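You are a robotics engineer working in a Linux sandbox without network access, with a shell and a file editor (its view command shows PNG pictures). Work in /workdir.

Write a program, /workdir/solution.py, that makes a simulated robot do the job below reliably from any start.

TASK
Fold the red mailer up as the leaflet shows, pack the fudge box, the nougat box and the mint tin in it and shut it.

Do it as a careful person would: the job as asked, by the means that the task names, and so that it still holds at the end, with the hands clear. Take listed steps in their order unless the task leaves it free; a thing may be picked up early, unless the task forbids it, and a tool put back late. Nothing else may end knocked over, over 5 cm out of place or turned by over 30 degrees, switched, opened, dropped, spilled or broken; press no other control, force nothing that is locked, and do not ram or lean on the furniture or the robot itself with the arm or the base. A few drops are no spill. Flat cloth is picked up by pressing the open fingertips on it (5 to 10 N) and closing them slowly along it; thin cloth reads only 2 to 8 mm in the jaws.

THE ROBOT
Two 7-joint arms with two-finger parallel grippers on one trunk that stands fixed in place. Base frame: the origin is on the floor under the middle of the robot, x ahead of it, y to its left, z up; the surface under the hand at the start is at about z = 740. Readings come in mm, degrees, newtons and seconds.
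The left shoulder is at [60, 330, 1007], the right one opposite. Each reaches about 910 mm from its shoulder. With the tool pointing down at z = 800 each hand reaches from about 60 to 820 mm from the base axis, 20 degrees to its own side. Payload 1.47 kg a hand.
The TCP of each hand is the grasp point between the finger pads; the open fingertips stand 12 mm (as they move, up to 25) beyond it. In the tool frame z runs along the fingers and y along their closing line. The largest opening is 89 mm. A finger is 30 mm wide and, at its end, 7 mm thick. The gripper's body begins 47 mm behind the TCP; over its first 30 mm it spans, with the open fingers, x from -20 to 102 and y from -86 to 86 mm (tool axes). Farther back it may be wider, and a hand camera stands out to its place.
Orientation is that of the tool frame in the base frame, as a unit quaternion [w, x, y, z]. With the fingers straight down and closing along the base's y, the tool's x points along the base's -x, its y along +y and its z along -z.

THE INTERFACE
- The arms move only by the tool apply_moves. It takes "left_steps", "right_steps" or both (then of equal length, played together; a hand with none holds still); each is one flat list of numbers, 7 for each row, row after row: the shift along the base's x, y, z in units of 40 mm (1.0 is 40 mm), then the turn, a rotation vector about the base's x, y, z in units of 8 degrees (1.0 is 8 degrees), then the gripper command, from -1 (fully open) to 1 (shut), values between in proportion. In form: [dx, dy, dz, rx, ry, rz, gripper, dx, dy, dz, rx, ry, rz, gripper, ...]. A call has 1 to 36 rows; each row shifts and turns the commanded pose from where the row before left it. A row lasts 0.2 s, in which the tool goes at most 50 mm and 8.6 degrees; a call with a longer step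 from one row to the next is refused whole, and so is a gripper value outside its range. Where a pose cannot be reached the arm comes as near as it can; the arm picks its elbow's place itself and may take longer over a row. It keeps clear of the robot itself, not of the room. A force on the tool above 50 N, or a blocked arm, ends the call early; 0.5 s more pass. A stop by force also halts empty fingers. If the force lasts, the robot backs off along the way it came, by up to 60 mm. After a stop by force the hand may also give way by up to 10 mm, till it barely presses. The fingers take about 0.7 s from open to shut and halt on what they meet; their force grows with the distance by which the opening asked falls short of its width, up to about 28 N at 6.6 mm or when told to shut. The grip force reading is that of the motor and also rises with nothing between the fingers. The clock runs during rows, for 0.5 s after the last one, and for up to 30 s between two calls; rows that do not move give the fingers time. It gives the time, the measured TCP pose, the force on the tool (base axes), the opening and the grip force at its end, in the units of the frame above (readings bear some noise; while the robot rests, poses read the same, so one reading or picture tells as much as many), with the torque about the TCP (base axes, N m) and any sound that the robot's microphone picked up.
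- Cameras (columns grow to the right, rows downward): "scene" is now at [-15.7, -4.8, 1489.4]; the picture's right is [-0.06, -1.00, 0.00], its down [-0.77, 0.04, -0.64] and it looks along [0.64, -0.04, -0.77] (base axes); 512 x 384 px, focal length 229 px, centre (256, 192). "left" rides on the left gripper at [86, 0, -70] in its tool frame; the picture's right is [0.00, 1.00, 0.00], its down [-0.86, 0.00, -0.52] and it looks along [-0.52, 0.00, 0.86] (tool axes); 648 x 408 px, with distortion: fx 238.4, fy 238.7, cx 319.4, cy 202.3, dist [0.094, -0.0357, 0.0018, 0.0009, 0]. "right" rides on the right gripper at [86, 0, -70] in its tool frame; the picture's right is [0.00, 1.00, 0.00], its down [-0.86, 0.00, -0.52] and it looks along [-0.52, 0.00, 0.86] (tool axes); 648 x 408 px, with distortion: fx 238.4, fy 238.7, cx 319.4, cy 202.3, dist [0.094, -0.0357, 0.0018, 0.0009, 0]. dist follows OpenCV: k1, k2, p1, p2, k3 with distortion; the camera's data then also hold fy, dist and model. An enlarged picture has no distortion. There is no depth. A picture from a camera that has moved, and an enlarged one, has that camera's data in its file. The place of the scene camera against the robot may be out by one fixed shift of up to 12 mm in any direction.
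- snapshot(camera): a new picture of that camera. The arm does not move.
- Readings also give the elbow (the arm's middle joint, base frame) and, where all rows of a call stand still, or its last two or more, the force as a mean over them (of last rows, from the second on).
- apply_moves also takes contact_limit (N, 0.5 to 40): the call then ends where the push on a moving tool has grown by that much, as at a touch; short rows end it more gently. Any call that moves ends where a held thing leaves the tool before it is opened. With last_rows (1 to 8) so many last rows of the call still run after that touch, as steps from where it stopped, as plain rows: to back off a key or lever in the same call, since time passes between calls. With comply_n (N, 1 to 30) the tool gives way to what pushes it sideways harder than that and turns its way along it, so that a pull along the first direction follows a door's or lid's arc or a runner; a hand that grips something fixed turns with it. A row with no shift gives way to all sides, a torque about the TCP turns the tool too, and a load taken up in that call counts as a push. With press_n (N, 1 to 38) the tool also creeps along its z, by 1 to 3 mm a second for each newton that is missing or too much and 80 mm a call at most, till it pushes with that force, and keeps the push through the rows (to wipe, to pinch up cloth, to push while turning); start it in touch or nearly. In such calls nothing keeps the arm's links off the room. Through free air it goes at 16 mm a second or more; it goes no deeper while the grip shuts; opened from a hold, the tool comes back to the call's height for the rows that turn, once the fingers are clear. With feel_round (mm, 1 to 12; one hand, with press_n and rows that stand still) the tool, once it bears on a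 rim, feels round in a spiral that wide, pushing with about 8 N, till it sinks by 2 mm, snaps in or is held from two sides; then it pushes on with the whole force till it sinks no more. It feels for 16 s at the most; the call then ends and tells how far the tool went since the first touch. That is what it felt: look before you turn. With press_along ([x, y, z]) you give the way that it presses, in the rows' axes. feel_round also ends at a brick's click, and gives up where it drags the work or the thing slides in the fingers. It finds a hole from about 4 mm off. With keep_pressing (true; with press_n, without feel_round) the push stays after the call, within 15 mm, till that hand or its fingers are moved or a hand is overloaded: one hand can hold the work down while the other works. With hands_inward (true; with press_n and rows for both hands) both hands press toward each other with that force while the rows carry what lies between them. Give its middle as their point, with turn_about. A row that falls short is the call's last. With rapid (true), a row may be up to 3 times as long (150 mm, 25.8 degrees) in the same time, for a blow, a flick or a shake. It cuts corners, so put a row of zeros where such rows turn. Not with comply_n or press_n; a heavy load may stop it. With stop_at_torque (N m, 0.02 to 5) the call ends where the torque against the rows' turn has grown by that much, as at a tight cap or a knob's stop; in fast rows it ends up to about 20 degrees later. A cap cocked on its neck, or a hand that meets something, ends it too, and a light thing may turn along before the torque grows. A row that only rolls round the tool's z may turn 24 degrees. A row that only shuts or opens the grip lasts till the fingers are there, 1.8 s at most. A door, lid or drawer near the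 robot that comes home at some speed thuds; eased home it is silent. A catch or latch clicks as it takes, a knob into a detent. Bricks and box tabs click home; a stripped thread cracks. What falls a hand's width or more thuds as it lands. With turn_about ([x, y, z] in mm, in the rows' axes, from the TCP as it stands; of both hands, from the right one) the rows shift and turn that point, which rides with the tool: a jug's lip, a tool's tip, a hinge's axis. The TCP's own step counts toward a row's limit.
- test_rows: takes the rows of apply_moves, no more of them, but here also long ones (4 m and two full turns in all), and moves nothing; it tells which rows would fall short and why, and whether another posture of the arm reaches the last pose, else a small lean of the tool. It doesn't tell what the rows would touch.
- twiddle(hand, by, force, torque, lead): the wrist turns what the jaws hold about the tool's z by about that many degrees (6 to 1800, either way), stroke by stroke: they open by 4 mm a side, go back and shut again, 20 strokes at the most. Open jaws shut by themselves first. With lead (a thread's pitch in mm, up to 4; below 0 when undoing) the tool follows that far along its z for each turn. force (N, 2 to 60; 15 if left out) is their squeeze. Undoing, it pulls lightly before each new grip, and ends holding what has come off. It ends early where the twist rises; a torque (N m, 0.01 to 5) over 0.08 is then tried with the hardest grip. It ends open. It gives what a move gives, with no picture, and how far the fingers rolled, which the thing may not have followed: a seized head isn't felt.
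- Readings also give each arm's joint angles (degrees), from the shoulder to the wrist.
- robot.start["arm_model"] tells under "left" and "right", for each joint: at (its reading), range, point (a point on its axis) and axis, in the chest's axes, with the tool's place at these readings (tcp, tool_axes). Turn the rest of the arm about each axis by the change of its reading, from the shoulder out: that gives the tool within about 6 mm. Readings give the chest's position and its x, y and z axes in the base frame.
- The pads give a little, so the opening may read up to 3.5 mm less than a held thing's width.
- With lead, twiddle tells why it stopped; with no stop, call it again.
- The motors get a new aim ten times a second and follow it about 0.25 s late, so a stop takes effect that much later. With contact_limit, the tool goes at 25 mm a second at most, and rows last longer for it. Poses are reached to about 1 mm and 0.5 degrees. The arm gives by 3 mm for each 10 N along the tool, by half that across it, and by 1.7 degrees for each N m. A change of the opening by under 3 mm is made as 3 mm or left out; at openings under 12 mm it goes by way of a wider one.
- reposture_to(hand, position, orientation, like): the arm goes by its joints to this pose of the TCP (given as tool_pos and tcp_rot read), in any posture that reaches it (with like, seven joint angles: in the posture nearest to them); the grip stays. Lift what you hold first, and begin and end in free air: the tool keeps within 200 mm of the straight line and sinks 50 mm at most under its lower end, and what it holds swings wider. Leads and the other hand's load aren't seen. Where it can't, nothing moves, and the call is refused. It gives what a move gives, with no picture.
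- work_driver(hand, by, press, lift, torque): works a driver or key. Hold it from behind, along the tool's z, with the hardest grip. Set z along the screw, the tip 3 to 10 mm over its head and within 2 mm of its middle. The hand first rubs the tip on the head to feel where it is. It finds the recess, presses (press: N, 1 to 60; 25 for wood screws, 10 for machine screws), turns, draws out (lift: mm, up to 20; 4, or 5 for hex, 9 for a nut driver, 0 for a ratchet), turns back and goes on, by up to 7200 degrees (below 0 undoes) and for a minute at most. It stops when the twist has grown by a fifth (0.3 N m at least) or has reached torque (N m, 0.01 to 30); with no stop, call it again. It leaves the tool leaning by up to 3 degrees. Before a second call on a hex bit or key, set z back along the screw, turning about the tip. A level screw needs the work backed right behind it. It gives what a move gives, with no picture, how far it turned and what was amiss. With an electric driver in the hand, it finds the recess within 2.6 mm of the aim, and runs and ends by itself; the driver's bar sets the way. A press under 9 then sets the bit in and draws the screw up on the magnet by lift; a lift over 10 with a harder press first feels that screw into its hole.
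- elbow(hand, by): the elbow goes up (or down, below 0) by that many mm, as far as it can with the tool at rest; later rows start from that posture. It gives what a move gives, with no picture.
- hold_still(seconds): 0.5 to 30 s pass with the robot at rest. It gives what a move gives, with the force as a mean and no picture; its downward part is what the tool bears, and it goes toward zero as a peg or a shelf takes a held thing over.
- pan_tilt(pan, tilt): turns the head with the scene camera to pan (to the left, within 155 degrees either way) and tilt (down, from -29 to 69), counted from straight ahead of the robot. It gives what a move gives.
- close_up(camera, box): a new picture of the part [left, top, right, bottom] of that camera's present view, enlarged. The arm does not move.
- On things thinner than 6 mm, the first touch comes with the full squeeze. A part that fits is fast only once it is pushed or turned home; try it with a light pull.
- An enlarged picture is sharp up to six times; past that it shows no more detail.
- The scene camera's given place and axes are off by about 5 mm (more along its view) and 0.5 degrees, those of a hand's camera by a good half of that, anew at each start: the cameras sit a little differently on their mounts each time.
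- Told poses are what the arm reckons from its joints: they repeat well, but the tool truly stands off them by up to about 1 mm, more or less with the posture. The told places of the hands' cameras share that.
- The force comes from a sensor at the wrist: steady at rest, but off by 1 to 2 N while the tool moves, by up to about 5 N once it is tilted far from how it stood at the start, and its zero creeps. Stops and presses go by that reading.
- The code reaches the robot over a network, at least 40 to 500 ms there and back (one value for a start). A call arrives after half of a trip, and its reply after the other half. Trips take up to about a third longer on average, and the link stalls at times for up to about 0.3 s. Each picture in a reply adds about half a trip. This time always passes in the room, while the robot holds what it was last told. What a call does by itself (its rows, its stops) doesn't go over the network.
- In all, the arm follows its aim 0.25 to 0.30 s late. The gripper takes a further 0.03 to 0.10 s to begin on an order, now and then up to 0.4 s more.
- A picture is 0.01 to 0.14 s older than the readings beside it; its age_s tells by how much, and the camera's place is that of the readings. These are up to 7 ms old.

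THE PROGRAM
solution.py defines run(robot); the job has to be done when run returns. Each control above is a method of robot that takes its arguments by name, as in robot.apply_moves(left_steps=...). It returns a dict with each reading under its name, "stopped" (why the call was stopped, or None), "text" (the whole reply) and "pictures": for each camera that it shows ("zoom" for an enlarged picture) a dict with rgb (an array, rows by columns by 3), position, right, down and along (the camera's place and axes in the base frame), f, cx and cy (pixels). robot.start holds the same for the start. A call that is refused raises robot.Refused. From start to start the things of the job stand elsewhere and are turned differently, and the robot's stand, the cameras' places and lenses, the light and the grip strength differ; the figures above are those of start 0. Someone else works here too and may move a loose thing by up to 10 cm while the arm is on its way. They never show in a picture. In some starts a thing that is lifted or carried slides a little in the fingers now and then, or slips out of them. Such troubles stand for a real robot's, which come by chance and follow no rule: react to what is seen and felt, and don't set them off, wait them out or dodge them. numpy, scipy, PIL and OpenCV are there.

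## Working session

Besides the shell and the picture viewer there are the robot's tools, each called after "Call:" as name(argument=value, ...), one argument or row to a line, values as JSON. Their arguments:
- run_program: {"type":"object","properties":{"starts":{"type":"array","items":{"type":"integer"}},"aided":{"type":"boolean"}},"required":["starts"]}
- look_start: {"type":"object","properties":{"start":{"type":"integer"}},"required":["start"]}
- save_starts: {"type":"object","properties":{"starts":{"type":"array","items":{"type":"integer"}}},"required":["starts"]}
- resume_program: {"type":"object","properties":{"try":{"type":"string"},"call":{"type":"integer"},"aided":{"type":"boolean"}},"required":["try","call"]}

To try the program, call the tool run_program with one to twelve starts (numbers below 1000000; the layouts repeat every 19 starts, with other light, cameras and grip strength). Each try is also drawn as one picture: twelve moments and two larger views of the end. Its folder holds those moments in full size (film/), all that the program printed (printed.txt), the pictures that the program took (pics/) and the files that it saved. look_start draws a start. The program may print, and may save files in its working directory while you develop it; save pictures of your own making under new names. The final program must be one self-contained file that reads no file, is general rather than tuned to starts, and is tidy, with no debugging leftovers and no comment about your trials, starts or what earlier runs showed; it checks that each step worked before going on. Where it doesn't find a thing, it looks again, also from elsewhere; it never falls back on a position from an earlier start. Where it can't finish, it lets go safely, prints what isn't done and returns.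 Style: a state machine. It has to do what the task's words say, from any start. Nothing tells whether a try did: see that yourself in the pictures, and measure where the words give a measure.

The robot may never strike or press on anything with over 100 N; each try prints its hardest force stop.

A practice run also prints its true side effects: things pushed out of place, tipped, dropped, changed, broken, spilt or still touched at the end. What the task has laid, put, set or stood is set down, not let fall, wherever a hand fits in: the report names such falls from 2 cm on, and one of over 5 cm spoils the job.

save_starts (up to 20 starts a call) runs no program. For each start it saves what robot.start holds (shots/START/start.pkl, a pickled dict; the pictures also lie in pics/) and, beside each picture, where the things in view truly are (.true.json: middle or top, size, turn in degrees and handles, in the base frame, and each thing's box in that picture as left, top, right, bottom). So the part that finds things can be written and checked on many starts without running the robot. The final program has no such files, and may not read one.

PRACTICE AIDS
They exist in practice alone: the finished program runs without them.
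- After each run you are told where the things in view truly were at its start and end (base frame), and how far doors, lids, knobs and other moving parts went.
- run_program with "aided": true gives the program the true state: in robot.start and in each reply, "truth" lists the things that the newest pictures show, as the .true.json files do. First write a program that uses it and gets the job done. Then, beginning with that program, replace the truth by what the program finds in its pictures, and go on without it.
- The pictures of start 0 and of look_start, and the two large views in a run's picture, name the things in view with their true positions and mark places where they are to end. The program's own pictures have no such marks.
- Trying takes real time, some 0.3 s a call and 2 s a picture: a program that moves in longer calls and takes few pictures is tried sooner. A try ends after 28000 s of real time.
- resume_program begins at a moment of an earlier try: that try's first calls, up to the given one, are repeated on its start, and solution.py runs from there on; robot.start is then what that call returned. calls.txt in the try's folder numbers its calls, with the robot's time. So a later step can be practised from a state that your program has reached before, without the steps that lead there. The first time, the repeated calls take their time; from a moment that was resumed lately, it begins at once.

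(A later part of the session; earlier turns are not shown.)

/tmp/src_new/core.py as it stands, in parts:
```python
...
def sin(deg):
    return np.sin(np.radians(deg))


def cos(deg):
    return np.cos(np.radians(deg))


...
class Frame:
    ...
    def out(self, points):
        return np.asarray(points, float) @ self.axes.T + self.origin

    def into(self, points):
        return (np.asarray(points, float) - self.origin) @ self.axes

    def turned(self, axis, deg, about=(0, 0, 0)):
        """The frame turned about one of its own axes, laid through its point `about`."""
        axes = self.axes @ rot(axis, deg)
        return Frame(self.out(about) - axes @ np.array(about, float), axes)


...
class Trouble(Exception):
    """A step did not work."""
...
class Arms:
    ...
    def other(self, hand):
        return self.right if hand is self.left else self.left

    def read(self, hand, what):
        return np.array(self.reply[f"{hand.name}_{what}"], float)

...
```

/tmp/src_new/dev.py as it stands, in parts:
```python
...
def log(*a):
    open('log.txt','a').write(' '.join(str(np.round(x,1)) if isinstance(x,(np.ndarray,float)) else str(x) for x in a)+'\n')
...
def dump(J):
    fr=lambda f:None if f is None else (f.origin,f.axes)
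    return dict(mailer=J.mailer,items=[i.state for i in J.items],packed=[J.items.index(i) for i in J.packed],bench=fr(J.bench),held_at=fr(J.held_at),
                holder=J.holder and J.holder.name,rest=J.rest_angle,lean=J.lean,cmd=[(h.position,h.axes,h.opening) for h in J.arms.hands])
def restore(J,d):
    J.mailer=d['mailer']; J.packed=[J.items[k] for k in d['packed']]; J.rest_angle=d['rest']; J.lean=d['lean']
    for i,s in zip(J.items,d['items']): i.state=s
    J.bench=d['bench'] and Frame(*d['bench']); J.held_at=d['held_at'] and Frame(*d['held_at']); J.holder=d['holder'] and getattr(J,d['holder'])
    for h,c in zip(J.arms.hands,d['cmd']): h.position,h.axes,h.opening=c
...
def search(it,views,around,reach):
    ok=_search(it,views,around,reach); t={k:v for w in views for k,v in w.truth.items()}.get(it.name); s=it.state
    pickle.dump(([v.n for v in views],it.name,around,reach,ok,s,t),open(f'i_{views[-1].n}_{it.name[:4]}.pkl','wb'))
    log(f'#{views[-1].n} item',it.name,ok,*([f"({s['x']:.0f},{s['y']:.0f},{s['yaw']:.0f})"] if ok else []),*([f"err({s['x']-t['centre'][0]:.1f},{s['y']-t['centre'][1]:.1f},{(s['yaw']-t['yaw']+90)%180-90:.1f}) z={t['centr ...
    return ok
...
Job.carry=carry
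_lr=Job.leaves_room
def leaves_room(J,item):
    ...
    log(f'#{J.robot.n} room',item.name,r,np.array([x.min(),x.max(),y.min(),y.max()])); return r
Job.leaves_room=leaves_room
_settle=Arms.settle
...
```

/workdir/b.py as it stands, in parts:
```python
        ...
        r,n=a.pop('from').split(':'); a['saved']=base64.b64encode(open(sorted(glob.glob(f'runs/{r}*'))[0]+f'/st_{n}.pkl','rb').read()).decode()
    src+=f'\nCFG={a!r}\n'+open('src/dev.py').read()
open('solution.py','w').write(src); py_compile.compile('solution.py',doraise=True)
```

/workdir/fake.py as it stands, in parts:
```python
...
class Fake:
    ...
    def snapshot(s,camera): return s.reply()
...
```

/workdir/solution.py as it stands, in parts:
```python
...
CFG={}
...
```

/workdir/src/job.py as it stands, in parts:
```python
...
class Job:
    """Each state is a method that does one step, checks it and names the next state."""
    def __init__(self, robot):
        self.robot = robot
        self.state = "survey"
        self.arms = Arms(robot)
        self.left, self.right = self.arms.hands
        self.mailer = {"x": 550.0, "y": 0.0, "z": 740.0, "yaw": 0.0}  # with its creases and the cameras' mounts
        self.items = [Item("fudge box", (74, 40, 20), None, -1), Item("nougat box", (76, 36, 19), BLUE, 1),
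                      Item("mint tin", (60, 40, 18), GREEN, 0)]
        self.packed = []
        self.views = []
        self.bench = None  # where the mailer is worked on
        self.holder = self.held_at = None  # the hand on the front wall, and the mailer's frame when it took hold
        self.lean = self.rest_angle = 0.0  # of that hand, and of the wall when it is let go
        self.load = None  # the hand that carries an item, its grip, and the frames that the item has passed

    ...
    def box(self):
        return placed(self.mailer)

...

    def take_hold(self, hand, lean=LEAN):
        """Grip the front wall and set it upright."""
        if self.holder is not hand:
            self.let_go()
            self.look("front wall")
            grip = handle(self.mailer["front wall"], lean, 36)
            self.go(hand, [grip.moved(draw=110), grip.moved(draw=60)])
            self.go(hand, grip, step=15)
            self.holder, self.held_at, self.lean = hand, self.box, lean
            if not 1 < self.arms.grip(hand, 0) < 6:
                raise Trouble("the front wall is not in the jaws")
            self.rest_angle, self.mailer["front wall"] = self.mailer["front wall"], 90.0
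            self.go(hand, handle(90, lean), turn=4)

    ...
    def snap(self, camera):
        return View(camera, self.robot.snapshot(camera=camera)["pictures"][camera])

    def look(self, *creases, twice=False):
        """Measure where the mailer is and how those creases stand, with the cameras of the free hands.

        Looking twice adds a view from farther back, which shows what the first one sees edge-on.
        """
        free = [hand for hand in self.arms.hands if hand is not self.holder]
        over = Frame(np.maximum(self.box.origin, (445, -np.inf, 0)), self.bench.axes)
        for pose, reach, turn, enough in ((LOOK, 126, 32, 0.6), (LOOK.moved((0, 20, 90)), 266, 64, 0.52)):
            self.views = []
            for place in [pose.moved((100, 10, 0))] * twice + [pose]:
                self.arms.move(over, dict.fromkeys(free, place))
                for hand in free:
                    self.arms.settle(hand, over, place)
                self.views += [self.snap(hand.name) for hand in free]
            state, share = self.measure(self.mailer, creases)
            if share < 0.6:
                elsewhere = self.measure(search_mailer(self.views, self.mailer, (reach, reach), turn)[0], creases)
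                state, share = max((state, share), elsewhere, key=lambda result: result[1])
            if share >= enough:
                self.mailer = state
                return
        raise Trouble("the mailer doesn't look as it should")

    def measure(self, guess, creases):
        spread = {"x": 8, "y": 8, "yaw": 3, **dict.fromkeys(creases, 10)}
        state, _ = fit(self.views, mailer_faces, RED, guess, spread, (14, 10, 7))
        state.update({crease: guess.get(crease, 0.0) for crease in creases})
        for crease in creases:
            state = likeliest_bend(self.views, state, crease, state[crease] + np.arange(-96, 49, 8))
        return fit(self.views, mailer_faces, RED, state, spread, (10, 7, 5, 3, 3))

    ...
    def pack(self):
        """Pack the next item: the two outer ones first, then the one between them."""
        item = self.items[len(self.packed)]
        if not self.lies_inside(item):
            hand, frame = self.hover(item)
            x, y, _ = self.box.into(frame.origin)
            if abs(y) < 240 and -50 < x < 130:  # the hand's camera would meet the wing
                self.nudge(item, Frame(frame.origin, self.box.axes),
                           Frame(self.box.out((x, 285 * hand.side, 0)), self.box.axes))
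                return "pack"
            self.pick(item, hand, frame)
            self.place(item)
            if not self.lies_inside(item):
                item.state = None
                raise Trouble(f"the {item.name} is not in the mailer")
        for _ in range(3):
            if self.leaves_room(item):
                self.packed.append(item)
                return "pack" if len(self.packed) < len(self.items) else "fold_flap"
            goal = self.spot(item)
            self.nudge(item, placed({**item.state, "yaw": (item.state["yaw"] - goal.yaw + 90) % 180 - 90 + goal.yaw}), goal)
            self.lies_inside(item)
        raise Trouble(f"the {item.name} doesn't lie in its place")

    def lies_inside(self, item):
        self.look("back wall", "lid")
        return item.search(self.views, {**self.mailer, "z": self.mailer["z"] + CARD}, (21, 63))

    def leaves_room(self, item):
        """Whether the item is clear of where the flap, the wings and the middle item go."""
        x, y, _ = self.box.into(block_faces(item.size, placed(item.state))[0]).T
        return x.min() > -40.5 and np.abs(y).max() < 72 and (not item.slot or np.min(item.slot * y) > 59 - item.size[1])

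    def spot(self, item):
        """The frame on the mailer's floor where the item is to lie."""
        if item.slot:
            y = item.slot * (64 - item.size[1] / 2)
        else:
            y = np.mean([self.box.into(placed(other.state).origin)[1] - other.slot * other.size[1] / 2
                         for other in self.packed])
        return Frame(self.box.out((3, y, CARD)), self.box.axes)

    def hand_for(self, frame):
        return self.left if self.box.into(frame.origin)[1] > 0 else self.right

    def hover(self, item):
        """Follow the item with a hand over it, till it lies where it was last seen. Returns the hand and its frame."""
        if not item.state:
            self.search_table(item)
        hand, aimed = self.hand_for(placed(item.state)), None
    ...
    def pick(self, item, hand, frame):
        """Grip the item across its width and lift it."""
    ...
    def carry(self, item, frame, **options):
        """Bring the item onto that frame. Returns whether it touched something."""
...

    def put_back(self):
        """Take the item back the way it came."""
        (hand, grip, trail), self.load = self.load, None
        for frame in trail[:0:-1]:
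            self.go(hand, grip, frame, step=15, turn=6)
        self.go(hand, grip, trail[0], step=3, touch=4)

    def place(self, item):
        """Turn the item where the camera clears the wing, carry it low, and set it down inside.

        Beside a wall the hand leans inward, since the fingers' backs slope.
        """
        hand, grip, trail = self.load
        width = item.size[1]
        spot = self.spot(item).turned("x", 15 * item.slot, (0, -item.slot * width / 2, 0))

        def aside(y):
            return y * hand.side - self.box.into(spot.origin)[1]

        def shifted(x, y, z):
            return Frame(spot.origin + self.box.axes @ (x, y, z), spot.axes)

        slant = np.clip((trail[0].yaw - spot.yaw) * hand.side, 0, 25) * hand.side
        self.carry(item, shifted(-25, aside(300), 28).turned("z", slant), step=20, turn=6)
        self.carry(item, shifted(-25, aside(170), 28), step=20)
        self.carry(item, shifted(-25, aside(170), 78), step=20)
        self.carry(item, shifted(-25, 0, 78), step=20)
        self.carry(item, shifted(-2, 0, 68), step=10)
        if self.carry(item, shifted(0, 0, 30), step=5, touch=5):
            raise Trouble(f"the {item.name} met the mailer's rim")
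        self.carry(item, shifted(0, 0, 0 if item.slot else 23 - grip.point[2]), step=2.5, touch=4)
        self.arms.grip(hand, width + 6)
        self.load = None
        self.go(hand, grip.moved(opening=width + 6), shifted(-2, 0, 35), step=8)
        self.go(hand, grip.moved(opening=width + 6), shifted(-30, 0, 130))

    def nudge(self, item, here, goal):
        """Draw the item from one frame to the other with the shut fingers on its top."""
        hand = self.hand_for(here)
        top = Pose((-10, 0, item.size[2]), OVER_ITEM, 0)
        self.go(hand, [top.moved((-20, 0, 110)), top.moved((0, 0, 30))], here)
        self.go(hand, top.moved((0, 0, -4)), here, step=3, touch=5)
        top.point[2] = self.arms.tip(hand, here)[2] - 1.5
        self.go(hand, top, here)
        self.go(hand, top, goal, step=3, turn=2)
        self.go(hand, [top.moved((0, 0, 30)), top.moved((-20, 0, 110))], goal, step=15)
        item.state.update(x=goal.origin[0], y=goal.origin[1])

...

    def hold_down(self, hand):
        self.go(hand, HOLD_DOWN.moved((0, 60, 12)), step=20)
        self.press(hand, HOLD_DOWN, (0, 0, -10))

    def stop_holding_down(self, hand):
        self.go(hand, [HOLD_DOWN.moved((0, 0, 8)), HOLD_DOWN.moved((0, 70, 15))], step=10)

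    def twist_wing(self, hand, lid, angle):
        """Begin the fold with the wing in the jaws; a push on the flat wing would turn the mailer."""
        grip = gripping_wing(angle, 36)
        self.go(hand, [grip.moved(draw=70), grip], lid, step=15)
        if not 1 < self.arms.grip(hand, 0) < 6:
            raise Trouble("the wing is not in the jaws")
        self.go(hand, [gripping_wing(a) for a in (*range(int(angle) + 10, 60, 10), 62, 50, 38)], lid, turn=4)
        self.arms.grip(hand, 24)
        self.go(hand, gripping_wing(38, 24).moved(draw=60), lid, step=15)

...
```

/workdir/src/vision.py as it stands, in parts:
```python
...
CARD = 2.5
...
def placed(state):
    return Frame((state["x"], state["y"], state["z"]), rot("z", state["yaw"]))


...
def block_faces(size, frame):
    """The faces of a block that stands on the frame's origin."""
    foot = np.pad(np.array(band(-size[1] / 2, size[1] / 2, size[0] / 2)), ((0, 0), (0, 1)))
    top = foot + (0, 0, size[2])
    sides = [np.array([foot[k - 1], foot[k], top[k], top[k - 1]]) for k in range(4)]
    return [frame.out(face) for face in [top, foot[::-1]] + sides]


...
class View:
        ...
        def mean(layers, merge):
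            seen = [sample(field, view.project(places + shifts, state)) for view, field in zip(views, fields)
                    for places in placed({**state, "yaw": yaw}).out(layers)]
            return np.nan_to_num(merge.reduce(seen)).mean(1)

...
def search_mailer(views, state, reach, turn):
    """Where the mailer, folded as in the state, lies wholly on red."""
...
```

View /workdir/pics/m.png

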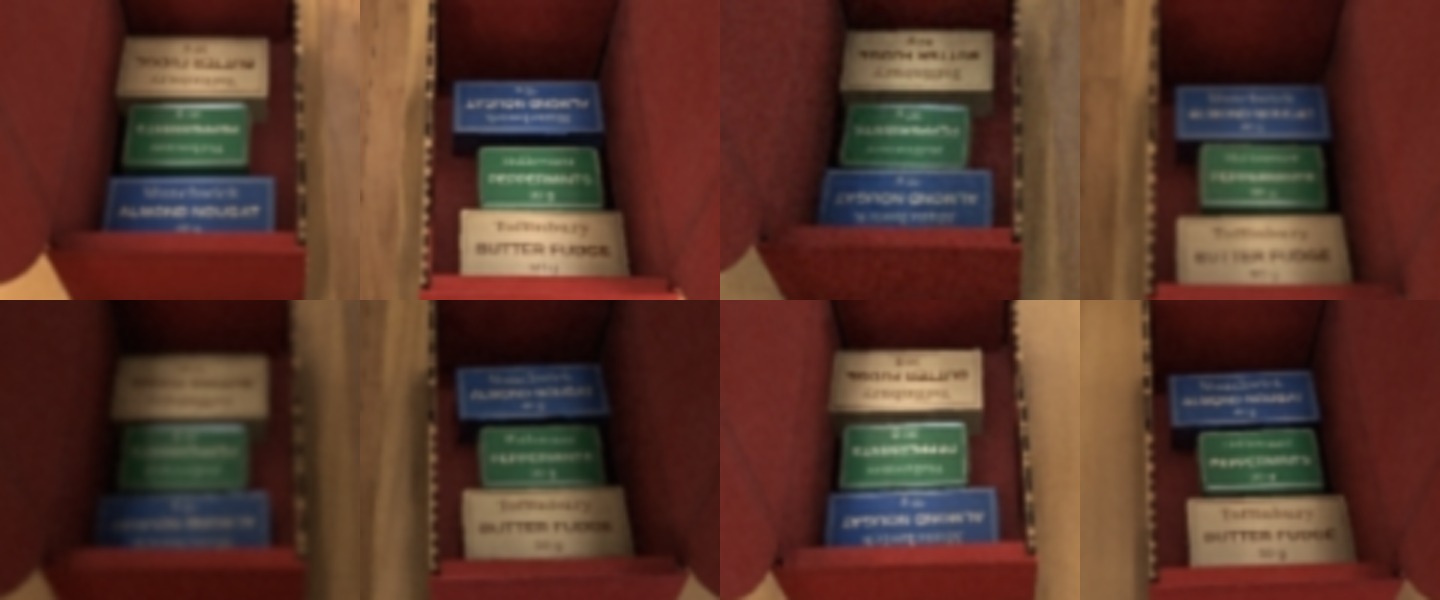

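```bash
cd /workdir && python3 - <<'E'
s=open('src/job.py').read()
def rep(old,new):
    global s
    assert s.count(old)==1,(s.count(old),old); s=s.replace(old,new)
rep('''        self.packed = []
''','''        self.packed = []  # for each packed item, the Y of its side that faces the mailer's middle
''')
rep('''            state, share = self.measure(self.mailer, creases)
            if share < 0.6:
                elsewhere = self.measure(search_mailer(self.views, self.mailer, (reach, reach), turn)[0], creases)
                state, share = max((state, share), elsewhere, key=lambda result: result[1])
            if share >= enough:
                self.mailer = state
                return
        raise Trouble("the mailer doesn't look as it should")
''','''            state, share = self.locate(creases, reach, turn)
            if share >= enough:
                self.mailer = state
                return
        raise Trouble("the mailer doesn't look as it should")

    def has_moved(self, hand):
        """Whether that hand's camera finds the mailer elsewhere, although the other hand hides part of it."""
        self.views = [self.snap(hand.name)]
        state, share = self.locate((), 126, 16)
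        moved = share > 0.5 and np.linalg.norm(placed(state).origin - self.box.origin) > 6
        if moved:
            self.mailer = state
        return moved

    def locate(self, creases, reach, turn):
        """Measure the mailer where it was, or else within that reach and turn of there."""
        results = [self.measure(self.mailer, creases)]
        if results[0][1] < 0.6:
            results.append(self.measure(search_mailer(self.views, self.mailer, (reach, reach), turn)[0], creases))
        return max(results, key=lambda result: result[1])
''')
a=s.index('''            self.pick(item, hand, frame)
            self.place(item)'''); b=s.index('    def hand_for(')
s=s[:a]+'''            self.pick(item, hand, frame)
            self.place(item)
            self.expect_inside(item)
        for _ in range(3):
            if not (self.clears_walls(item) and self.leaves_gap(item)):
                self.tidy(item)
                self.expect_inside(item)
        if not self.clears_walls(item):
            raise Trouble(f"the {item.name} lies in the way of the flap or a wing")
        self.packed.append(self.box.into(placed(item.state).origin)[1] - item.slot * item.size[1] / 2)
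        return "pack" if len(self.packed) < len(self.items) else "fold_flap"

    def lies_inside(self, item):
        self.look("back wall", "lid")
        return item.search(self.views, {**self.mailer, "z": self.mailer["z"] + CARD}, (21, 63))

    def expect_inside(self, item):
        if not self.lies_inside(item):
            item.state = None
            raise Trouble(f"the {item.name} is not in the mailer")

    def corners(self, item):
        return self.box.into(block_faces(item.size, placed(item.state))[0])

    def clears_walls(self, item):
        """Whether the item is clear of where the flap and the wings go."""
        x, y, _ = self.corners(item).T
        return x.min() > -40.5 and np.abs(y).max() < 72

    def leaves_gap(self, item):
        """Whether the middle item will fit beside this one."""
        return not item.slot or np.min(item.slot * self.corners(item)[:, 1]) > 58 - item.size[1]

    def spot(self, item):
        """The frame on the mailer's floor where the item is to lie."""
        y = item.slot * (64 - item.size[1] / 2) if item.slot else np.mean(self.packed)
        return Frame(self.box.out((3, y, CARD)), self.box.axes)

'''+s[b:]
a=s.index('    def put_back(self):'); b=s.index('    def nudge(')
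s=s[:a]+'''    def put_back(self):
        """Take the item back the way it came, sinking only at the end."""
        (hand, grip, trail), self.load = self.load, None
        height = 0.0
        for frame in trail[:0:-1]:
            height = max(height, frame.origin[2])
            self.go(hand, grip, Frame((*frame.origin[:2], height), frame.axes), step=15, turn=6)
        self.go(hand, grip, trail[0], step=3, touch=4)

    def place(self, item):
        """Turn the item where the camera clears the wing, carry it low, and set it down inside.

        The other hand's camera watches the mailer on the way.
        """
        hand, grip, trail = self.load
        width = item.size[1]

        def over_spot(x, z, aside=None):
            """Beside a wall the hand leans inward, since the fingers' backs slope."""
            spot = self.spot(item).turned("x", 15 * item.slot, (0, -item.slot * width / 2, 0))
            y = aside * hand.side - self.box.into(spot.origin)[1] if aside else 0
            return Frame(spot.origin + self.box.axes @ (x, y, z), spot.axes)

        slant = np.clip((trail[0].yaw - self.box.yaw) * hand.side, 0, 25) * hand.side
        for z, aside, turn in ((28, 300, slant), (28, 170, 0), (78, 170, 0), (78, None, 0)):
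            for _ in range(3):
                self.carry(item, over_spot(-25, z, aside).turned("z", turn), step=20, turn=6)
                if not self.has_moved(self.arms.other(hand)):
                    break
        self.carry(item, over_spot(-2, 68), step=10)
        if self.carry(item, over_spot(0, 30), step=5, touch=5):
            raise Trouble(f"the {item.name} met the mailer's rim")
        self.carry(item, over_spot(0, 0 if item.slot else 23 - grip.point[2]), step=2.5, touch=4)
        self.arms.grip(hand, width + 6)
        self.load = None
        self.go(hand, grip.moved(opening=width + 6), over_spot(-2, 35), step=8)
        self.go(hand, grip.moved(opening=width + 6), over_spot(-30, 130))

    def tidy(self, item):
        """Draw a packed item to its spot, while the other hand keeps the mailer from sliding along."""
        goal = self.spot(item)
        here = placed({**item.state, "yaw": (item.state["yaw"] - goal.yaw + 90) % 180 - 90 + goal.yaw})
        holder = self.arms.other(self.hand_for(here))
        self.hold_down(holder)
        self.nudge(item, here, goal)
        self.stop_holding_down(holder)

'''+s[b:]
# hold_down belongs with the general moves now
a=s.index('    def hold_down(self'); b=s.index('    def twist_wing(')
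blk=s[a:b]; s=s[:a]+s[b:]
rep('    def take_hold(self',blk+'    def take_hold(self')
open('src/job.py','w').write(s)

d=open('src/dev.py').read()
d=d.replace("packed=[J.items.index(i) for i in J.packed]","packed=list(J.packed)").replace("J.packed=[J.items[k] for k in d['packed']]","J.packed=list(d['packed'])")
d=d.replace("_lr=Job.leaves_room","_lr=Job.leaves_gap").replace("Job.leaves_room=leaves_room","Job.leaves_gap=leaves_room")
d+='''
_hm=Job.has_moved
def has_moved(J,hand):
    r=_hm(J,hand)
    if r: log(f'#{J.robot.n} MOVED')
    return r
Job.has_moved=has_moved
if CFG.get('skew'):
    _place=Job.place; _spot=Job.spot
    def place(J,item):
        rng=np.random.default_rng(int(abs(J.bench.origin[0])*100)+len(J.packed)); first=not getattr(item,'skewed',0); item.skewed=1
        off=np.zeros(3)
        if first and item.slot: off=np.array([rng.uniform(-6,0),-item.slot*rng.uniform(6,22),0]); log('SKEW',off)
        if first and rng.random()<0.5:
            a=rng.uniform(-100,100) ; r=rng.uniform(30,80); J.mailer={**J.mailer,'x':J.mailer['x']-r*cos(a)*0.6,'y':J.mailer['y']+r*sin(a)}; log('FOOL',np.array([-r*cos(a)*.6,r*sin(a)]))
        Job.spot=lambda J,item:(lambda f:Frame(f.out(off),f.axes))(_spot(J,item))
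        try: _place(J,item)
        finally: Job.spot=_spot
    Job.place=place
_go=Job.go
def go(J,hand,path,frame=None,**o):
    r=_go(J,hand,path,frame,**o); import sys as _s; f=_s._getframe(1).f_code.co_name
    if CFG.get('lift') and f in('tip_onto','raise_side') and hand is J.holder and (frame is not J.held_at) and abs(frame.axes[2,2])<0.999:
        J.robot.snapshot(camera='scene'); log(f'#{J.robot.n} LIFT',f,float(J.arms.read(hand,'grasp_force')),[(n[11:],t['centre'][2]) for n,t in J.robot.new.items() if n[11:] in('tuck flap','left inner wall','right inner wall')])
    return r
Job.go=go
'''
open('src/dev.py','w').write(d)
E
sed -n '/states: packing/,/def lies_inside/p' src/job.py; python3 b.py skew=1 lift=1 stop=fold_flap
```

```text
    # -- states: packing

    def pack(self):
        """Pack the next item: the two outer ones first, then the one between them."""
        item = self.items[len(self.packed)]
        if not self.lies_inside(item):
            hand, frame = self.hover(item)
            x, y, _ = self.box.into(frame.origin)
            if abs(y) < 240 and -50 < x < 130:  # the hand's camera would meet the wing
                self.nudge(item, Frame(frame.origin, self.box.axes),
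                           Frame(self.box.out((x, 285 * hand.side, 0)), self.box.axes))
                return "pack"
            self.pick(item, hand, frame)
            self.place(item)
            self.expect_inside(item)
        for _ in range(3):
            if not (self.clears_walls(item) and self.leaves_gap(item)):
                self.tidy(item)
                self.expect_inside(item)
        if not self.clears_walls(item):
            raise Trouble(f"the {item.name} lies in the way of the flap or a wing")
        self.packed.append(self.box.into(placed(item.state).origin)[1] - item.slot * item.size[1] / 2)
        return "pack" if len(self.packed) < len(self.items) else "fold_flap"

    def lies_inside(self, item):
```

```bash
cd /workdir && ls && cat b.py && wc -l src/*.py && cat src/dev.py
```

```text
__pycache__
b.py
cc.py
clm.py
clr.py
clw.py
dev.py
e.py
e1.py
f1.py
f2.py
f3.py
f4.py
f5.py
f6.py
fake.py
final_054.py
last.sh
lay.py
lg.sh
lib0.py
mont.py
mv.py
off.py
pics
post.py
runs
rv.py
shots
sim.py
solution.py
src
src_049
src_053
start0
summ.py
t1.py
t2.py
t3.py
t4.py
t5.py
ti.py
vis.py
"""b.py final | [stop=STATE] [from=RUNPREFIX:CALL] [state=STATE]"""
import sys,glob,base64,py_compile
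a=dict(x.split('=') if '=' in x else (x,1) for x in sys.argv[1:])
src=''.join(open(f'src/{f}.py').read()+'\n' for f in('core','vision','job')).rstrip()+'\n'
if 'final' not in a:
    if 'from' in a:
        r,n=a.pop('from').split(':'); a['saved']=base64.b64encode(open(sorted(glob.glob(f'runs/{r}*'))[0]+f'/st_{n}.pkl','rb').read()).decode()
    src+=f'\nCFG={a!r}\n'+open('src/dev.py').read()
open('solution.py','w').write(src); py_compile.compile('solution.py',doraise=True)
   218 src/core.py
   191 src/dev.py
   825 src/job.py
   636 src/job_v1.py
   280 src/mech_old.py
   280 src/mech_old2.py
   325 src/vision.py
  2755 total

# ================================================================ DEV ONLY
import json, time, pickle, base64
np.set_printoptions(suppress=True, linewidth=200)
def log(*a):
    open('log.txt','a').write(' '.join(str(np.round(x,1)) if isinstance(x,(np.ndarray,float)) else str(x) for x in a)+'\n')
def hand_boxes(op):
    t=tip_length(op); w=52+34*op/89; B=[]
    for s in (1,-1):
        for x,y0,y1,z0,z1 in ((15.5,op/2,op/2+6,t-40,t),(8.5,op/2,op/2+13,t-55,t-8.5),(17,max(op/2-5,0),w,-80,t-58),(12,op/2,op/2+26,t-60,t-44)):
            B.append(((-x,min(s*y0,s*y1),z0),(x,max(s*y0,s*y1),z1)))
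    B+=[((-20,-50,-77),(20,50,-47)),((-37,-50,-150),(37,50,-77)),((68,-22,-105),(103,22,-62)),((36,-15,-128),(90,15,-100)),((-56,-25,-120),(-32,25,-80)),((-42,-42,-290),(42,42,-150))]
    return np.array(B,float)
def box_pts(B,st=7):
    P=[]
    for lo,hi in B:
        g=[np.linspace(a,b,max(2,int((b-a)/st)+1)) for a,b in zip(lo,hi)]
        G=np.stack(np.meshgrid(*g,indexing='ij'),-1).reshape(-1,3)
        P.append(G[(np.isclose(G,lo)|np.isclose(G,hi)).sum(1)>=2])
    return np.vstack(P)
def box_dist(P,B):
    d=np.maximum(B[None,:,0]-P[:,None],P[:,None]-B[None,:,1])
    return (np.linalg.norm(np.maximum(d,0),axis=2)+np.minimum(d.max(2),0)).min()
def hand_gap(a,b):
    Ba,Bb=hand_boxes(a[2]),hand_boxes(b[2])
    return min(box_dist((box_pts(Ba)@a[1].T+a[0]-b[0])@b[1],Bb),box_dist((box_pts(Bb)@b[1].T+b[0]-a[0])@a[1],Ba))
class Spy:
    def __init__(s,r):
        s.r=r; s.n=0; s.start=r.start; s.Refused=r.Refused; s.T={}; s.new={}; s.take(r.start); s.clock=0
    def take(s,rep):
        if rep.get('truth'):
            s.new={t['name']:t for t in rep['truth']}; s.T.update(s.new)
        s.clock=rep.get('clock',getattr(s,'clock',0))
    def __getattr__(s,k):
        f=getattr(s.r,k)
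        def g(**kw):
            rep=f(**kw); s.n+=1; s.take(rep)
            if rep.get('stopped') and 'contact_limit' not in kw: log(f'#{s.n} STOP',str(rep['stopped'])[:90])
            for l in rep.get('text','').split('\n'):
                if 'sound' in l or 'click' in l or 'thud' in l or ('reach' in l and 'joints allow' not in l): log(f'#{s.n}',l[:200])
            for h in ('left','right'):
                q=rep.get(h+'_joint angles')
                if q is not None and k=='apply_moves' and h+'_steps' in kw:
                    q=np.array(q); m=np.minimum(q-np.array([-175,-116,-175,-3,-175,-95,-175]),np.array([175,118,175,181,175,178,175])-q)
                    open('q.txt','a').write(f'{s.n} {h} {np.round(q).astype(int).tolist()}\n')
                    if m.min()<12: log(f'#{s.n} JOINT',h,np.round(q).astype(int))
            return rep
        return g
    def angles(s):
        return ' '.join(f"{''.join(w[0] for w in n.split()[2:]) if n!='red mailer lid' else 'lid'}={t['now']:.0f}" for n,t in sorted(s.new.items()) if 'now' in t)
_play=Arms.play
def play(self,marks,touch):
    cur={h:(h.position,h.axes,h.opening) for h in self.hands}; g=1e9
    for m in marks[::2]+marks[-1:]:
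        cur.update(m); g=min(g,hand_gap(*cur.values()))
    if g<8: log(f'#{self.robot.n+1} HAND GAP',float(g))
    if g<-5: raise Trouble('hands would collide')
    return _play(self,marks,touch)
Arms.play=play

STATES='survey find_edge align raise_front_wall raise_back_wall make_room fold_left_ears fold_right_ears right_back_wall fold_right_side fold_left_side check_sides pack fold_flap fold_wings shut_lid'.split()
class Halt(Exception): pass
def dump(J):
    fr=lambda f:None if f is None else (f.origin,f.axes)
    return dict(mailer=J.mailer,items=[i.state for i in J.items],packed=list(J.packed),bench=fr(J.bench),held_at=fr(J.held_at),
                holder=J.holder and J.holder.name,rest=J.rest_angle,lean=J.lean,cmd=[(h.position,h.axes,h.opening) for h in J.arms.hands])
def restore(J,d):
    J.mailer=d['mailer']; J.packed=list(d['packed']); J.rest_angle=d['rest']; J.lean=d['lean']
    for i,s in zip(J.items,d['items']): i.state=s
    J.bench=d['bench'] and Frame(*d['bench']); J.held_at=d['held_at'] and Frame(*d['held_at']); J.holder=d['holder'] and getattr(J,d['holder'])
    for h,c in zip(J.arms.hands,d['cmd']): h.position,h.axes,h.opening=c
def wrap_state(name):
    f=getattr(Job,name)
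    def g(J):
        r=J.robot
        if name==CFG.get('stop') : raise Halt
        log(f'== #{r.n} {name} t={r.clock:.0f}'); pickle.dump((name,r.n,dump(J)),open(f'st_{r.n}.pkl','wb'))
        try: return f(J)
        except Exception as e: log(f'#{r.n} FAIL',repr(e)[:200]); raise
    setattr(Job,name,g)
for n in STATES: wrap_state(n)
short=lambda n:''.join(w[0] for w in n.split()) if ' ' in n else n
def tname(c): return 'red mailer '+{'flap':'tuck flap','left wing':'left lid wing','right wing':'right lid wing'}.get(c,c)
_snap=Job.snap
def snap(J,cam):
    v=_snap(J,cam); v.n=J.robot.n; v.truth=dict(J.robot.new)
    pickle.dump((cam,v.truth,J.mailer),open(f'v_{v.n}.pkl','wb')); return v
Job.snap=snap
_measure=Job.measure
def measure(J,guess,creases):
    t0=time.process_time(); s,share=_measure(J,guess,creases); T={k:v for w in J.views for k,v in w.truth.items()}; m=T.get('red mailer')
    pickle.dump(([v.n for v in J.views],guess,creases,s,share,T),open(f'm_{J.robot.n}.pkl','wb'))
    e=f"err({s['x']-m['centre'][0]:.1f},{s['y']-m['centre'][1]:.1f},{(s['yaw']-m['yaw'])%360-90 if True else 0:.1f})" if m else ''
    log(f"#{J.robot.n} look ({s['x']:.0f},{s['y']:.0f},{s['yaw']:.1f}) sh={share:.2f} {e}",*[f"{short(c)}={s.get(c,0):.0f}"+(f"/{T[tname(c)]['now']:.0f}" if tname(c) in T else '') for c in creases],
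        '|',*[f"{short(c)}~{s.get(c,0):.0f}/{T[tname(c)]['now']:.0f}" for c in PANELS if c not in creases and c!='floor' and tname(c) in T and abs(s.get(c,0)-T[tname(c)]['now'])>4],f'{time.process_time()-t0:.1f}s')
    return s,share
Job.measure=measure
_search=Item.search
def search(it,views,around,reach):
    ok=_search(it,views,around,reach); t={k:v for w in views for k,v in w.truth.items()}.get(it.name); s=it.state
    pickle.dump(([v.n for v in views],it.name,around,reach,ok,s,t),open(f'i_{views[-1].n}_{it.name[:4]}.pkl','wb'))
    log(f'#{views[-1].n} item',it.name,ok,*([f"({s['x']:.0f},{s['y']:.0f},{s['yaw']:.0f})"] if ok else []),*([f"err({s['x']-t['centre'][0]:.1f},{s['y']-t['centre'][1]:.1f},{(s['yaw']-t['yaw']+90)%180-90:.1f}) z={t['centre'][2]} tilt={t.get('tilt')}"] if ok and t else [t and t['centre']]))
    return ok
Item.search=search
_press=Job.press
def press(J,hand,pose,by,frame=None):
    try: _press(J,hand,pose,by,frame)
    finally: log(f'#{J.robot.n} press',hand.name,hand.flip@(J.arms.read(hand,'ft_force')@J.box.axes))
Job.press=press
_carry=Job.carry
def carry(J,item,frame,**o):
    h=J.load[0]; t=None
    try: t=_carry(J,item,frame,**o); return t
    finally:
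        if t is not False or o.get('step')in(10,2.5): log(f'#{J.robot.n} carry',h.name,'touch',t,'grip',float(J.arms.read(h,'grasp_force')),float(J.arms.read(h,'opening')),'tip',J.arms.tip(h,J.box))
Job.carry=carry
_lr=Job.leaves_gap
def leaves_room(J,item):
    r=_lr(J,item); x,y,_=J.box.into(block_faces(item.size,placed(item.state))[0]).T
    log(f'#{J.robot.n} room',item.name,r,np.array([x.min(),x.max(),y.min(),y.max()])); return r
Job.leaves_gap=leaves_room
_settle=Arms.settle
def settle(A,hand,frame,pose):
    e=A.read(hand,'tool_pos')-hand.position; a=turn_between(hand.axes,from_quat(A.read(hand,'tcp_rot')))
    if np.linalg.norm(e)>1.2 or np.linalg.norm(a)>0.8: log(f'#{A.robot.n} drift',hand.name,e,a)
    _settle(A,hand,frame,pose)
Arms.settle=settle
_wait=Arms.wait
def wait(A,seconds):
    _wait(A,seconds)
    if CFG.get('spy'):
        r=A.robot; f=[A.read(h,'ft_force') for h in A.hands]; r.snapshot(camera=CFG['spy']); log(f'#{r.n} held',*f,*[A.read(h,'opening') for h in A.hands],r.angles())
Arms.wait=wait
_grip=Arms.grip
def grip(A,hand,opening):
    o=_grip(A,hand,opening)
    if CFG.get('spy'):
        r=A.robot; f=A.read(hand,'ft_force'); g=float(A.read(hand,'grasp_force')); r.snapshot(camera=hand.name); log(f'#{r.n} grip',hand.name,opening,o,g,f,r.angles())
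    return o
Arms.grip=grip
def run(robot):
    S=Spy(robot); state='survey'
    if CFG.get('peek') and robot.start['clock']>1:
        for c in ('scene','left','right'): S.snapshot(camera=c)
        for t in S.T.values(): log(json.dumps(t))
        log(*[robot.start.get(k) for k in ('right_tool_pos','right_tcp_rot','right_ft_force','left_tool_pos','text')])
        return
    if 'left_tool_pos' not in S.start: S.start=S.hold_still(seconds=0.5)
    J=Job(S)
    if CFG.get('saved'):
        state,S.n,d=pickle.loads(base64.b64decode(CFG['saved'])); restore(J,d)
    J.state=CFG.get('state') or state
    try: J.run()
    except Halt: pass
    log(f'END #{S.n} t={S.clock:.0f}',S.angles())

if CFG.get('split'):
    def crease(J,hand,lid,part,far):
        start=swinging(part,0,0).moved((14,0,0)); J.go(hand,[start.moved(draw=50),start],lid,step=20); A=J.arms
        for a in np.linspace(0,far,9):
            J.go(hand,swinging(part,a,0),lid,step=7); J.robot.snapshot(camera='scene') if a in(35,70,140) else 0
            m=J.robot.T.get('red mailer lid')
            log(f'#{J.robot.n} crease',a,*[A.read(h,'ft_force') for h in A.hands],A.read(A.other(hand),'moment'),J.robot.angles())
        J.go(hand,[swinging(part,a,0) for a in np.linspace(far,40,5)[1:]],lid,step=12)
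    Job.crease=crease

_hm=Job.has_moved
def has_moved(J,hand):
    r=_hm(J,hand)
    if r: log(f'#{J.robot.n} MOVED')
    return r
Job.has_moved=has_moved
if CFG.get('skew'):
    _place=Job.place; _spot=Job.spot
    def place(J,item):
        rng=np.random.default_rng(int(abs(J.bench.origin[0])*100)+len(J.packed)); first=not getattr(item,'skewed',0); item.skewed=1
        off=np.zeros(3)
        if first and item.slot: off=np.array([rng.uniform(-6,0),-item.slot*rng.uniform(6,22),0]); log('SKEW',off)
        if first and rng.random()<0.5:
            a=rng.uniform(-100,100) ; r=rng.uniform(30,80); J.mailer={**J.mailer,'x':J.mailer['x']-r*cos(a)*0.6,'y':J.mailer['y']+r*sin(a)}; log('FOOL',np.array([-r*cos(a)*.6,r*sin(a)]))
        Job.spot=lambda J,item:(lambda f:Frame(f.out(off),f.axes))(_spot(J,item))
        try: _place(J,item)
        finally: Job.spot=_spot
    Job.place=place
_go=Job.go
def go(J,hand,path,frame=None,**o):
    r=_go(J,hand,path,frame,**o); import sys as _s; f=_s._getframe(1).f_code.co_name
    if CFG.get('lift') and f in('tip_onto','raise_side') and hand is J.holder and (frame is not J.held_at) and abs(frame.axes[2,2])<0.999:
        J.robot.snapshot(camera='scene'); log(f'#{J.robot.n} LIFT',f,float(J.arms.read(hand,'grasp_force')),[(n[11:],t['centre'][2]) for n,t in J.robot.new.items() if n[11:] in('tuck flap','left inner wall','right inner wall')])
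    return r
Job.go=go
```

```bash
cd /workdir && cat src/core.py
```

```text
"""Fold the red mailer, pack the fudge box, the nougat box and the mint tin in it, and shut it.

The hands' cameras fit a hinged model of the blank to its red outline, which tells where the mailer is and how each
crease stands. Every fold is made past its final angle, since card springs back. Lengths are mm, angles degrees.
"""
from collections import Counter

import cv2
import numpy as np
from scipy.spatial.transform import Rotation

# ---------------------------------------------------------------- geometry

MIRROR = np.diag([1.0, -1.0, 1.0])
AXES = {"x": (1.0, 0.0, 0.0), "y": (0.0, 1.0, 0.0), "z": (0.0, 0.0, 1.0)}
OPEN = 88.9
POSTURE = [-100.0, 60.0, 92.0, 148.0, 0.0, 45.0, -95.0]  # elbow outward, every joint far from its ends


def sin(deg):
    return np.sin(np.radians(deg))


def cos(deg):
    return np.cos(np.radians(deg))


def rot(axis, deg):
    axis = np.array(AXES[axis] if isinstance(axis, str) else axis, float)
    return Rotation.from_rotvec(axis * np.radians(deg)).as_matrix()


def from_quat(q):
    return Rotation.from_quat([q[1], q[2], q[3], q[0]]).as_matrix()


def turn_between(a, b):
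    """Rotation vector, in degrees, that takes orientation a to b."""
    return np.degrees(Rotation.from_matrix(b @ a.T).as_rotvec())


def tool(camera, back=0.0, out=0.0):
    """Fingers down with the camera at that azimuth, the wrist then leaning out (+Y) and back (+X)."""
    return rot("y", back) @ rot("x", -out) @ rot("z", camera) @ np.diag([1.0, -1.0, -1.0])


def tip_length(opening):
    """How far the fingertips stand beyond the TCP; the fingers swing on 55 mm links."""
    return np.sqrt(55.0 ** 2 - (opening / 2 - 8.9) ** 2) - 29.6


class Frame:
    def __init__(self, origin=(0, 0, 0), axes=np.eye(3)):
        self.origin = np.array(origin, float)
        self.axes = np.array(axes, float)

    @property
    def yaw(self):
        return np.degrees(np.arctan2(self.axes[1, 0], self.axes[0, 0]))

    def out(self, points):
        return np.asarray(points, float) @ self.axes.T + self.origin

    def into(self, points):
        return (np.asarray(points, float) - self.origin) @ self.axes

    def turned(self, axis, deg, about=(0, 0, 0)):
        """The frame turned about one of its own axes, laid through its point `about`."""
        axes = self.axes @ rot(axis, deg)
        return Frame(self.out(about) - axes @ np.array(about, float), axes)


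class Pose:
    """The fingertips' middle, shifted by `offset` (tool axes), at `point`; written for the left hand."""

    def __init__(self, point, axes, opening, offset=(0, 0, 0)):
        self.point = np.array(point, float)
        self.axes = axes
        self.opening = opening
        self.offset = np.array(offset, float)

    def moved(self, shift=(0, 0, 0), draw=0.0, opening=None):
        """The same pose shifted, drawn back along the fingers, or with another opening."""
        return Pose(self.point + shift - draw * self.axes[:, 2], self.axes,
                    self.opening if opening is None else opening, self.offset)


class Trouble(Exception):
    """A step did not work."""


# ---------------------------------------------------------------- arms

class Hand:
    def __init__(self, name, side):
        self.name = name
        self.side = side
        self.flip = np.eye(3) if side > 0 else MIRROR
        self.position = self.axes = self.opening = None

    def target(self, pose, frame):
        """TCP position, axes and opening in the base frame."""
        axes = frame.axes @ self.flip @ pose.axes @ self.flip
        reach = self.flip @ pose.offset + (0, 0, tip_length(pose.opening))
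        return frame.out(self.flip @ pose.point) - axes @ reach, axes, pose.opening


class Arms:
    def __init__(self, robot):
        self.robot = robot
        self.left, self.right = Hand("left", 1), Hand("right", -1)
        self.hands = (self.left, self.right)
        self.reply = robot.start
        for hand in self.hands:
            self.adopt(hand)
            hand.opening = float(self.read(hand, "opening"))

    def other(self, hand):
        return self.right if hand is self.left else self.left

    def read(self, hand, what):
        return np.array(self.reply[f"{hand.name}_{what}"], float)

    def adopt(self, hand):
        hand.position = self.read(hand, "tool_pos")
        hand.axes = from_quat(self.read(hand, "tcp_rot"))

    def tip(self, hand, frame):
        """Where the fingertips are, as a Pose would give it."""
        reach = (0, 0, tip_length(self.read(hand, "opening")))
        point = self.read(hand, "tool_pos") + from_quat(self.read(hand, "tcp_rot")) @ reach
        return hand.flip @ frame.into(point)

    def wait(self, seconds):
        self.reply = self.robot.hold_still(seconds=seconds)

    def move(self, frame, paths, step=30.0, turn=7.5, touch=None):
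        """Lead each hand through its poses, `step` mm a row. Returns whether a touch of `touch` N ended it."""
        paths = {hand: path if isinstance(path, list) else [path] for hand, path in paths.items()}
        legs = [{hand: hand.target(path[min(k, len(path) - 1)], frame) for hand, path in paths.items()}
                for k in range(max(map(len, paths.values())))]
        return self.follow(legs, step, turn, touch)

    def shift(self, hand, by):
        self.follow([{hand: (hand.position + by, hand.axes, hand.opening)}], 15.0, 7.5)

    def follow(self, legs, step, turn, touch=None):
        hands = list(legs[0])
        marks = []
        now = {hand: (hand.position, hand.axes, hand.opening) for hand in hands}
        for leg in legs:
            count = int(np.ceil(max(1.0, *(np.linalg.norm(leg[h][0] - now[h][0]) / step for h in hands),
                                    *(np.linalg.norm(turn_between(now[h][1], leg[h][1])) / turn for h in hands))))
            for k in range(1, count + 1):
                marks.append({h: (now[h][0] + (leg[h][0] - now[h][0]) * k / count,
                                  Rotation.from_rotvec(np.radians(turn_between(now[h][1], leg[h][1])) * k / count)
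                                  .as_matrix() @ now[h][1],
                                  now[h][2] + (leg[h][2] - now[h][2]) * k / count) for h in hands})
            now = leg
        for _ in range(6):
            marks, stop = self.play(marks, touch)
            if not stop:
                return False
            if "left the tool" not in stop:
                if touch:
                    return True
                raise Trouble(f"an arm was stopped: {stop}")
        raise Trouble("an arm kept stopping")

    def play(self, marks, touch):
        """Send the marks as rows. Returns those not reached and why."""
        options = {"contact_limit": touch} if touch else {}
        while marks:
            batch, marks = marks[:36], marks[36:]
            steps = {}
            for hand in batch[0]:
                rows = []
                for mark in batch:
                    position, axes, opening = mark[hand]
                    rows += [*(position - hand.position) / 40, *turn_between(hand.axes, axes) / 8,
                             np.clip(1 - 2 * opening / OPEN, -1, 1)]
                    hand.position, hand.axes, hand.opening = position, axes, opening
                steps[hand.name + "_steps"] = [float(value) for value in rows]
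            self.reply = self.robot.apply_moves(**steps, **options)
            if self.reply["stopped"]:
                aims = {hand: (hand.position, hand.axes, hand.opening) for hand in self.hands}
                for hand in self.hands:  # a stop also ends the press of a hand that holds still
                    self.adopt(hand)
                gaps = [sum(np.linalg.norm(mark[h][0] - h.position) + np.linalg.norm(turn_between(h.axes, mark[h][1]))
                            for h in mark) for mark in batch]
                return [{**aims, **mark} for mark in batch[int(np.argmin(gaps)):] + marks], str(self.reply["stopped"])
            if "out of reach" in self.reply["text"]:
                for hand in batch[0]:
                    self.adopt(hand)
                raise Trouble("a pose is out of reach")
        return [], None

    def unwind(self, hand, frame, pose):
        """Go to a pose in free air, into the posture that leaves the joints the most room."""
        position, axes, _ = hand.target(pose, frame)
        x, y, z, w = Rotation.from_matrix(axes).as_quat()
        self.reply = self.robot.reposture_to(hand=hand.name, position=[float(v) for v in position],
                                             orientation=[float(v) for v in (w, x, y, z)], like=POSTURE)
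        self.adopt(hand)

    def settle(self, hand, frame, pose):
        """At a pose in free air, undo what stops and long moves have left: a wandered elbow, or a shifted aim."""
        joints = self.read(hand, "joint angles")
        if abs(joints[4]) > 20 or joints[1] < 0:
            self.unwind(hand, frame, pose)
        elif np.linalg.norm(self.read(hand, "tool_pos") - hand.position) > 1.2:
            self.adopt(hand)

    def grip(self, hand, opening):
        """Move the fingers alone and wait for them. Returns the opening that they come to."""
        hand.opening = opening
        self.play([{hand: (hand.position, hand.axes, opening)}], None)
        return float(self.read(hand, "opening"))
```

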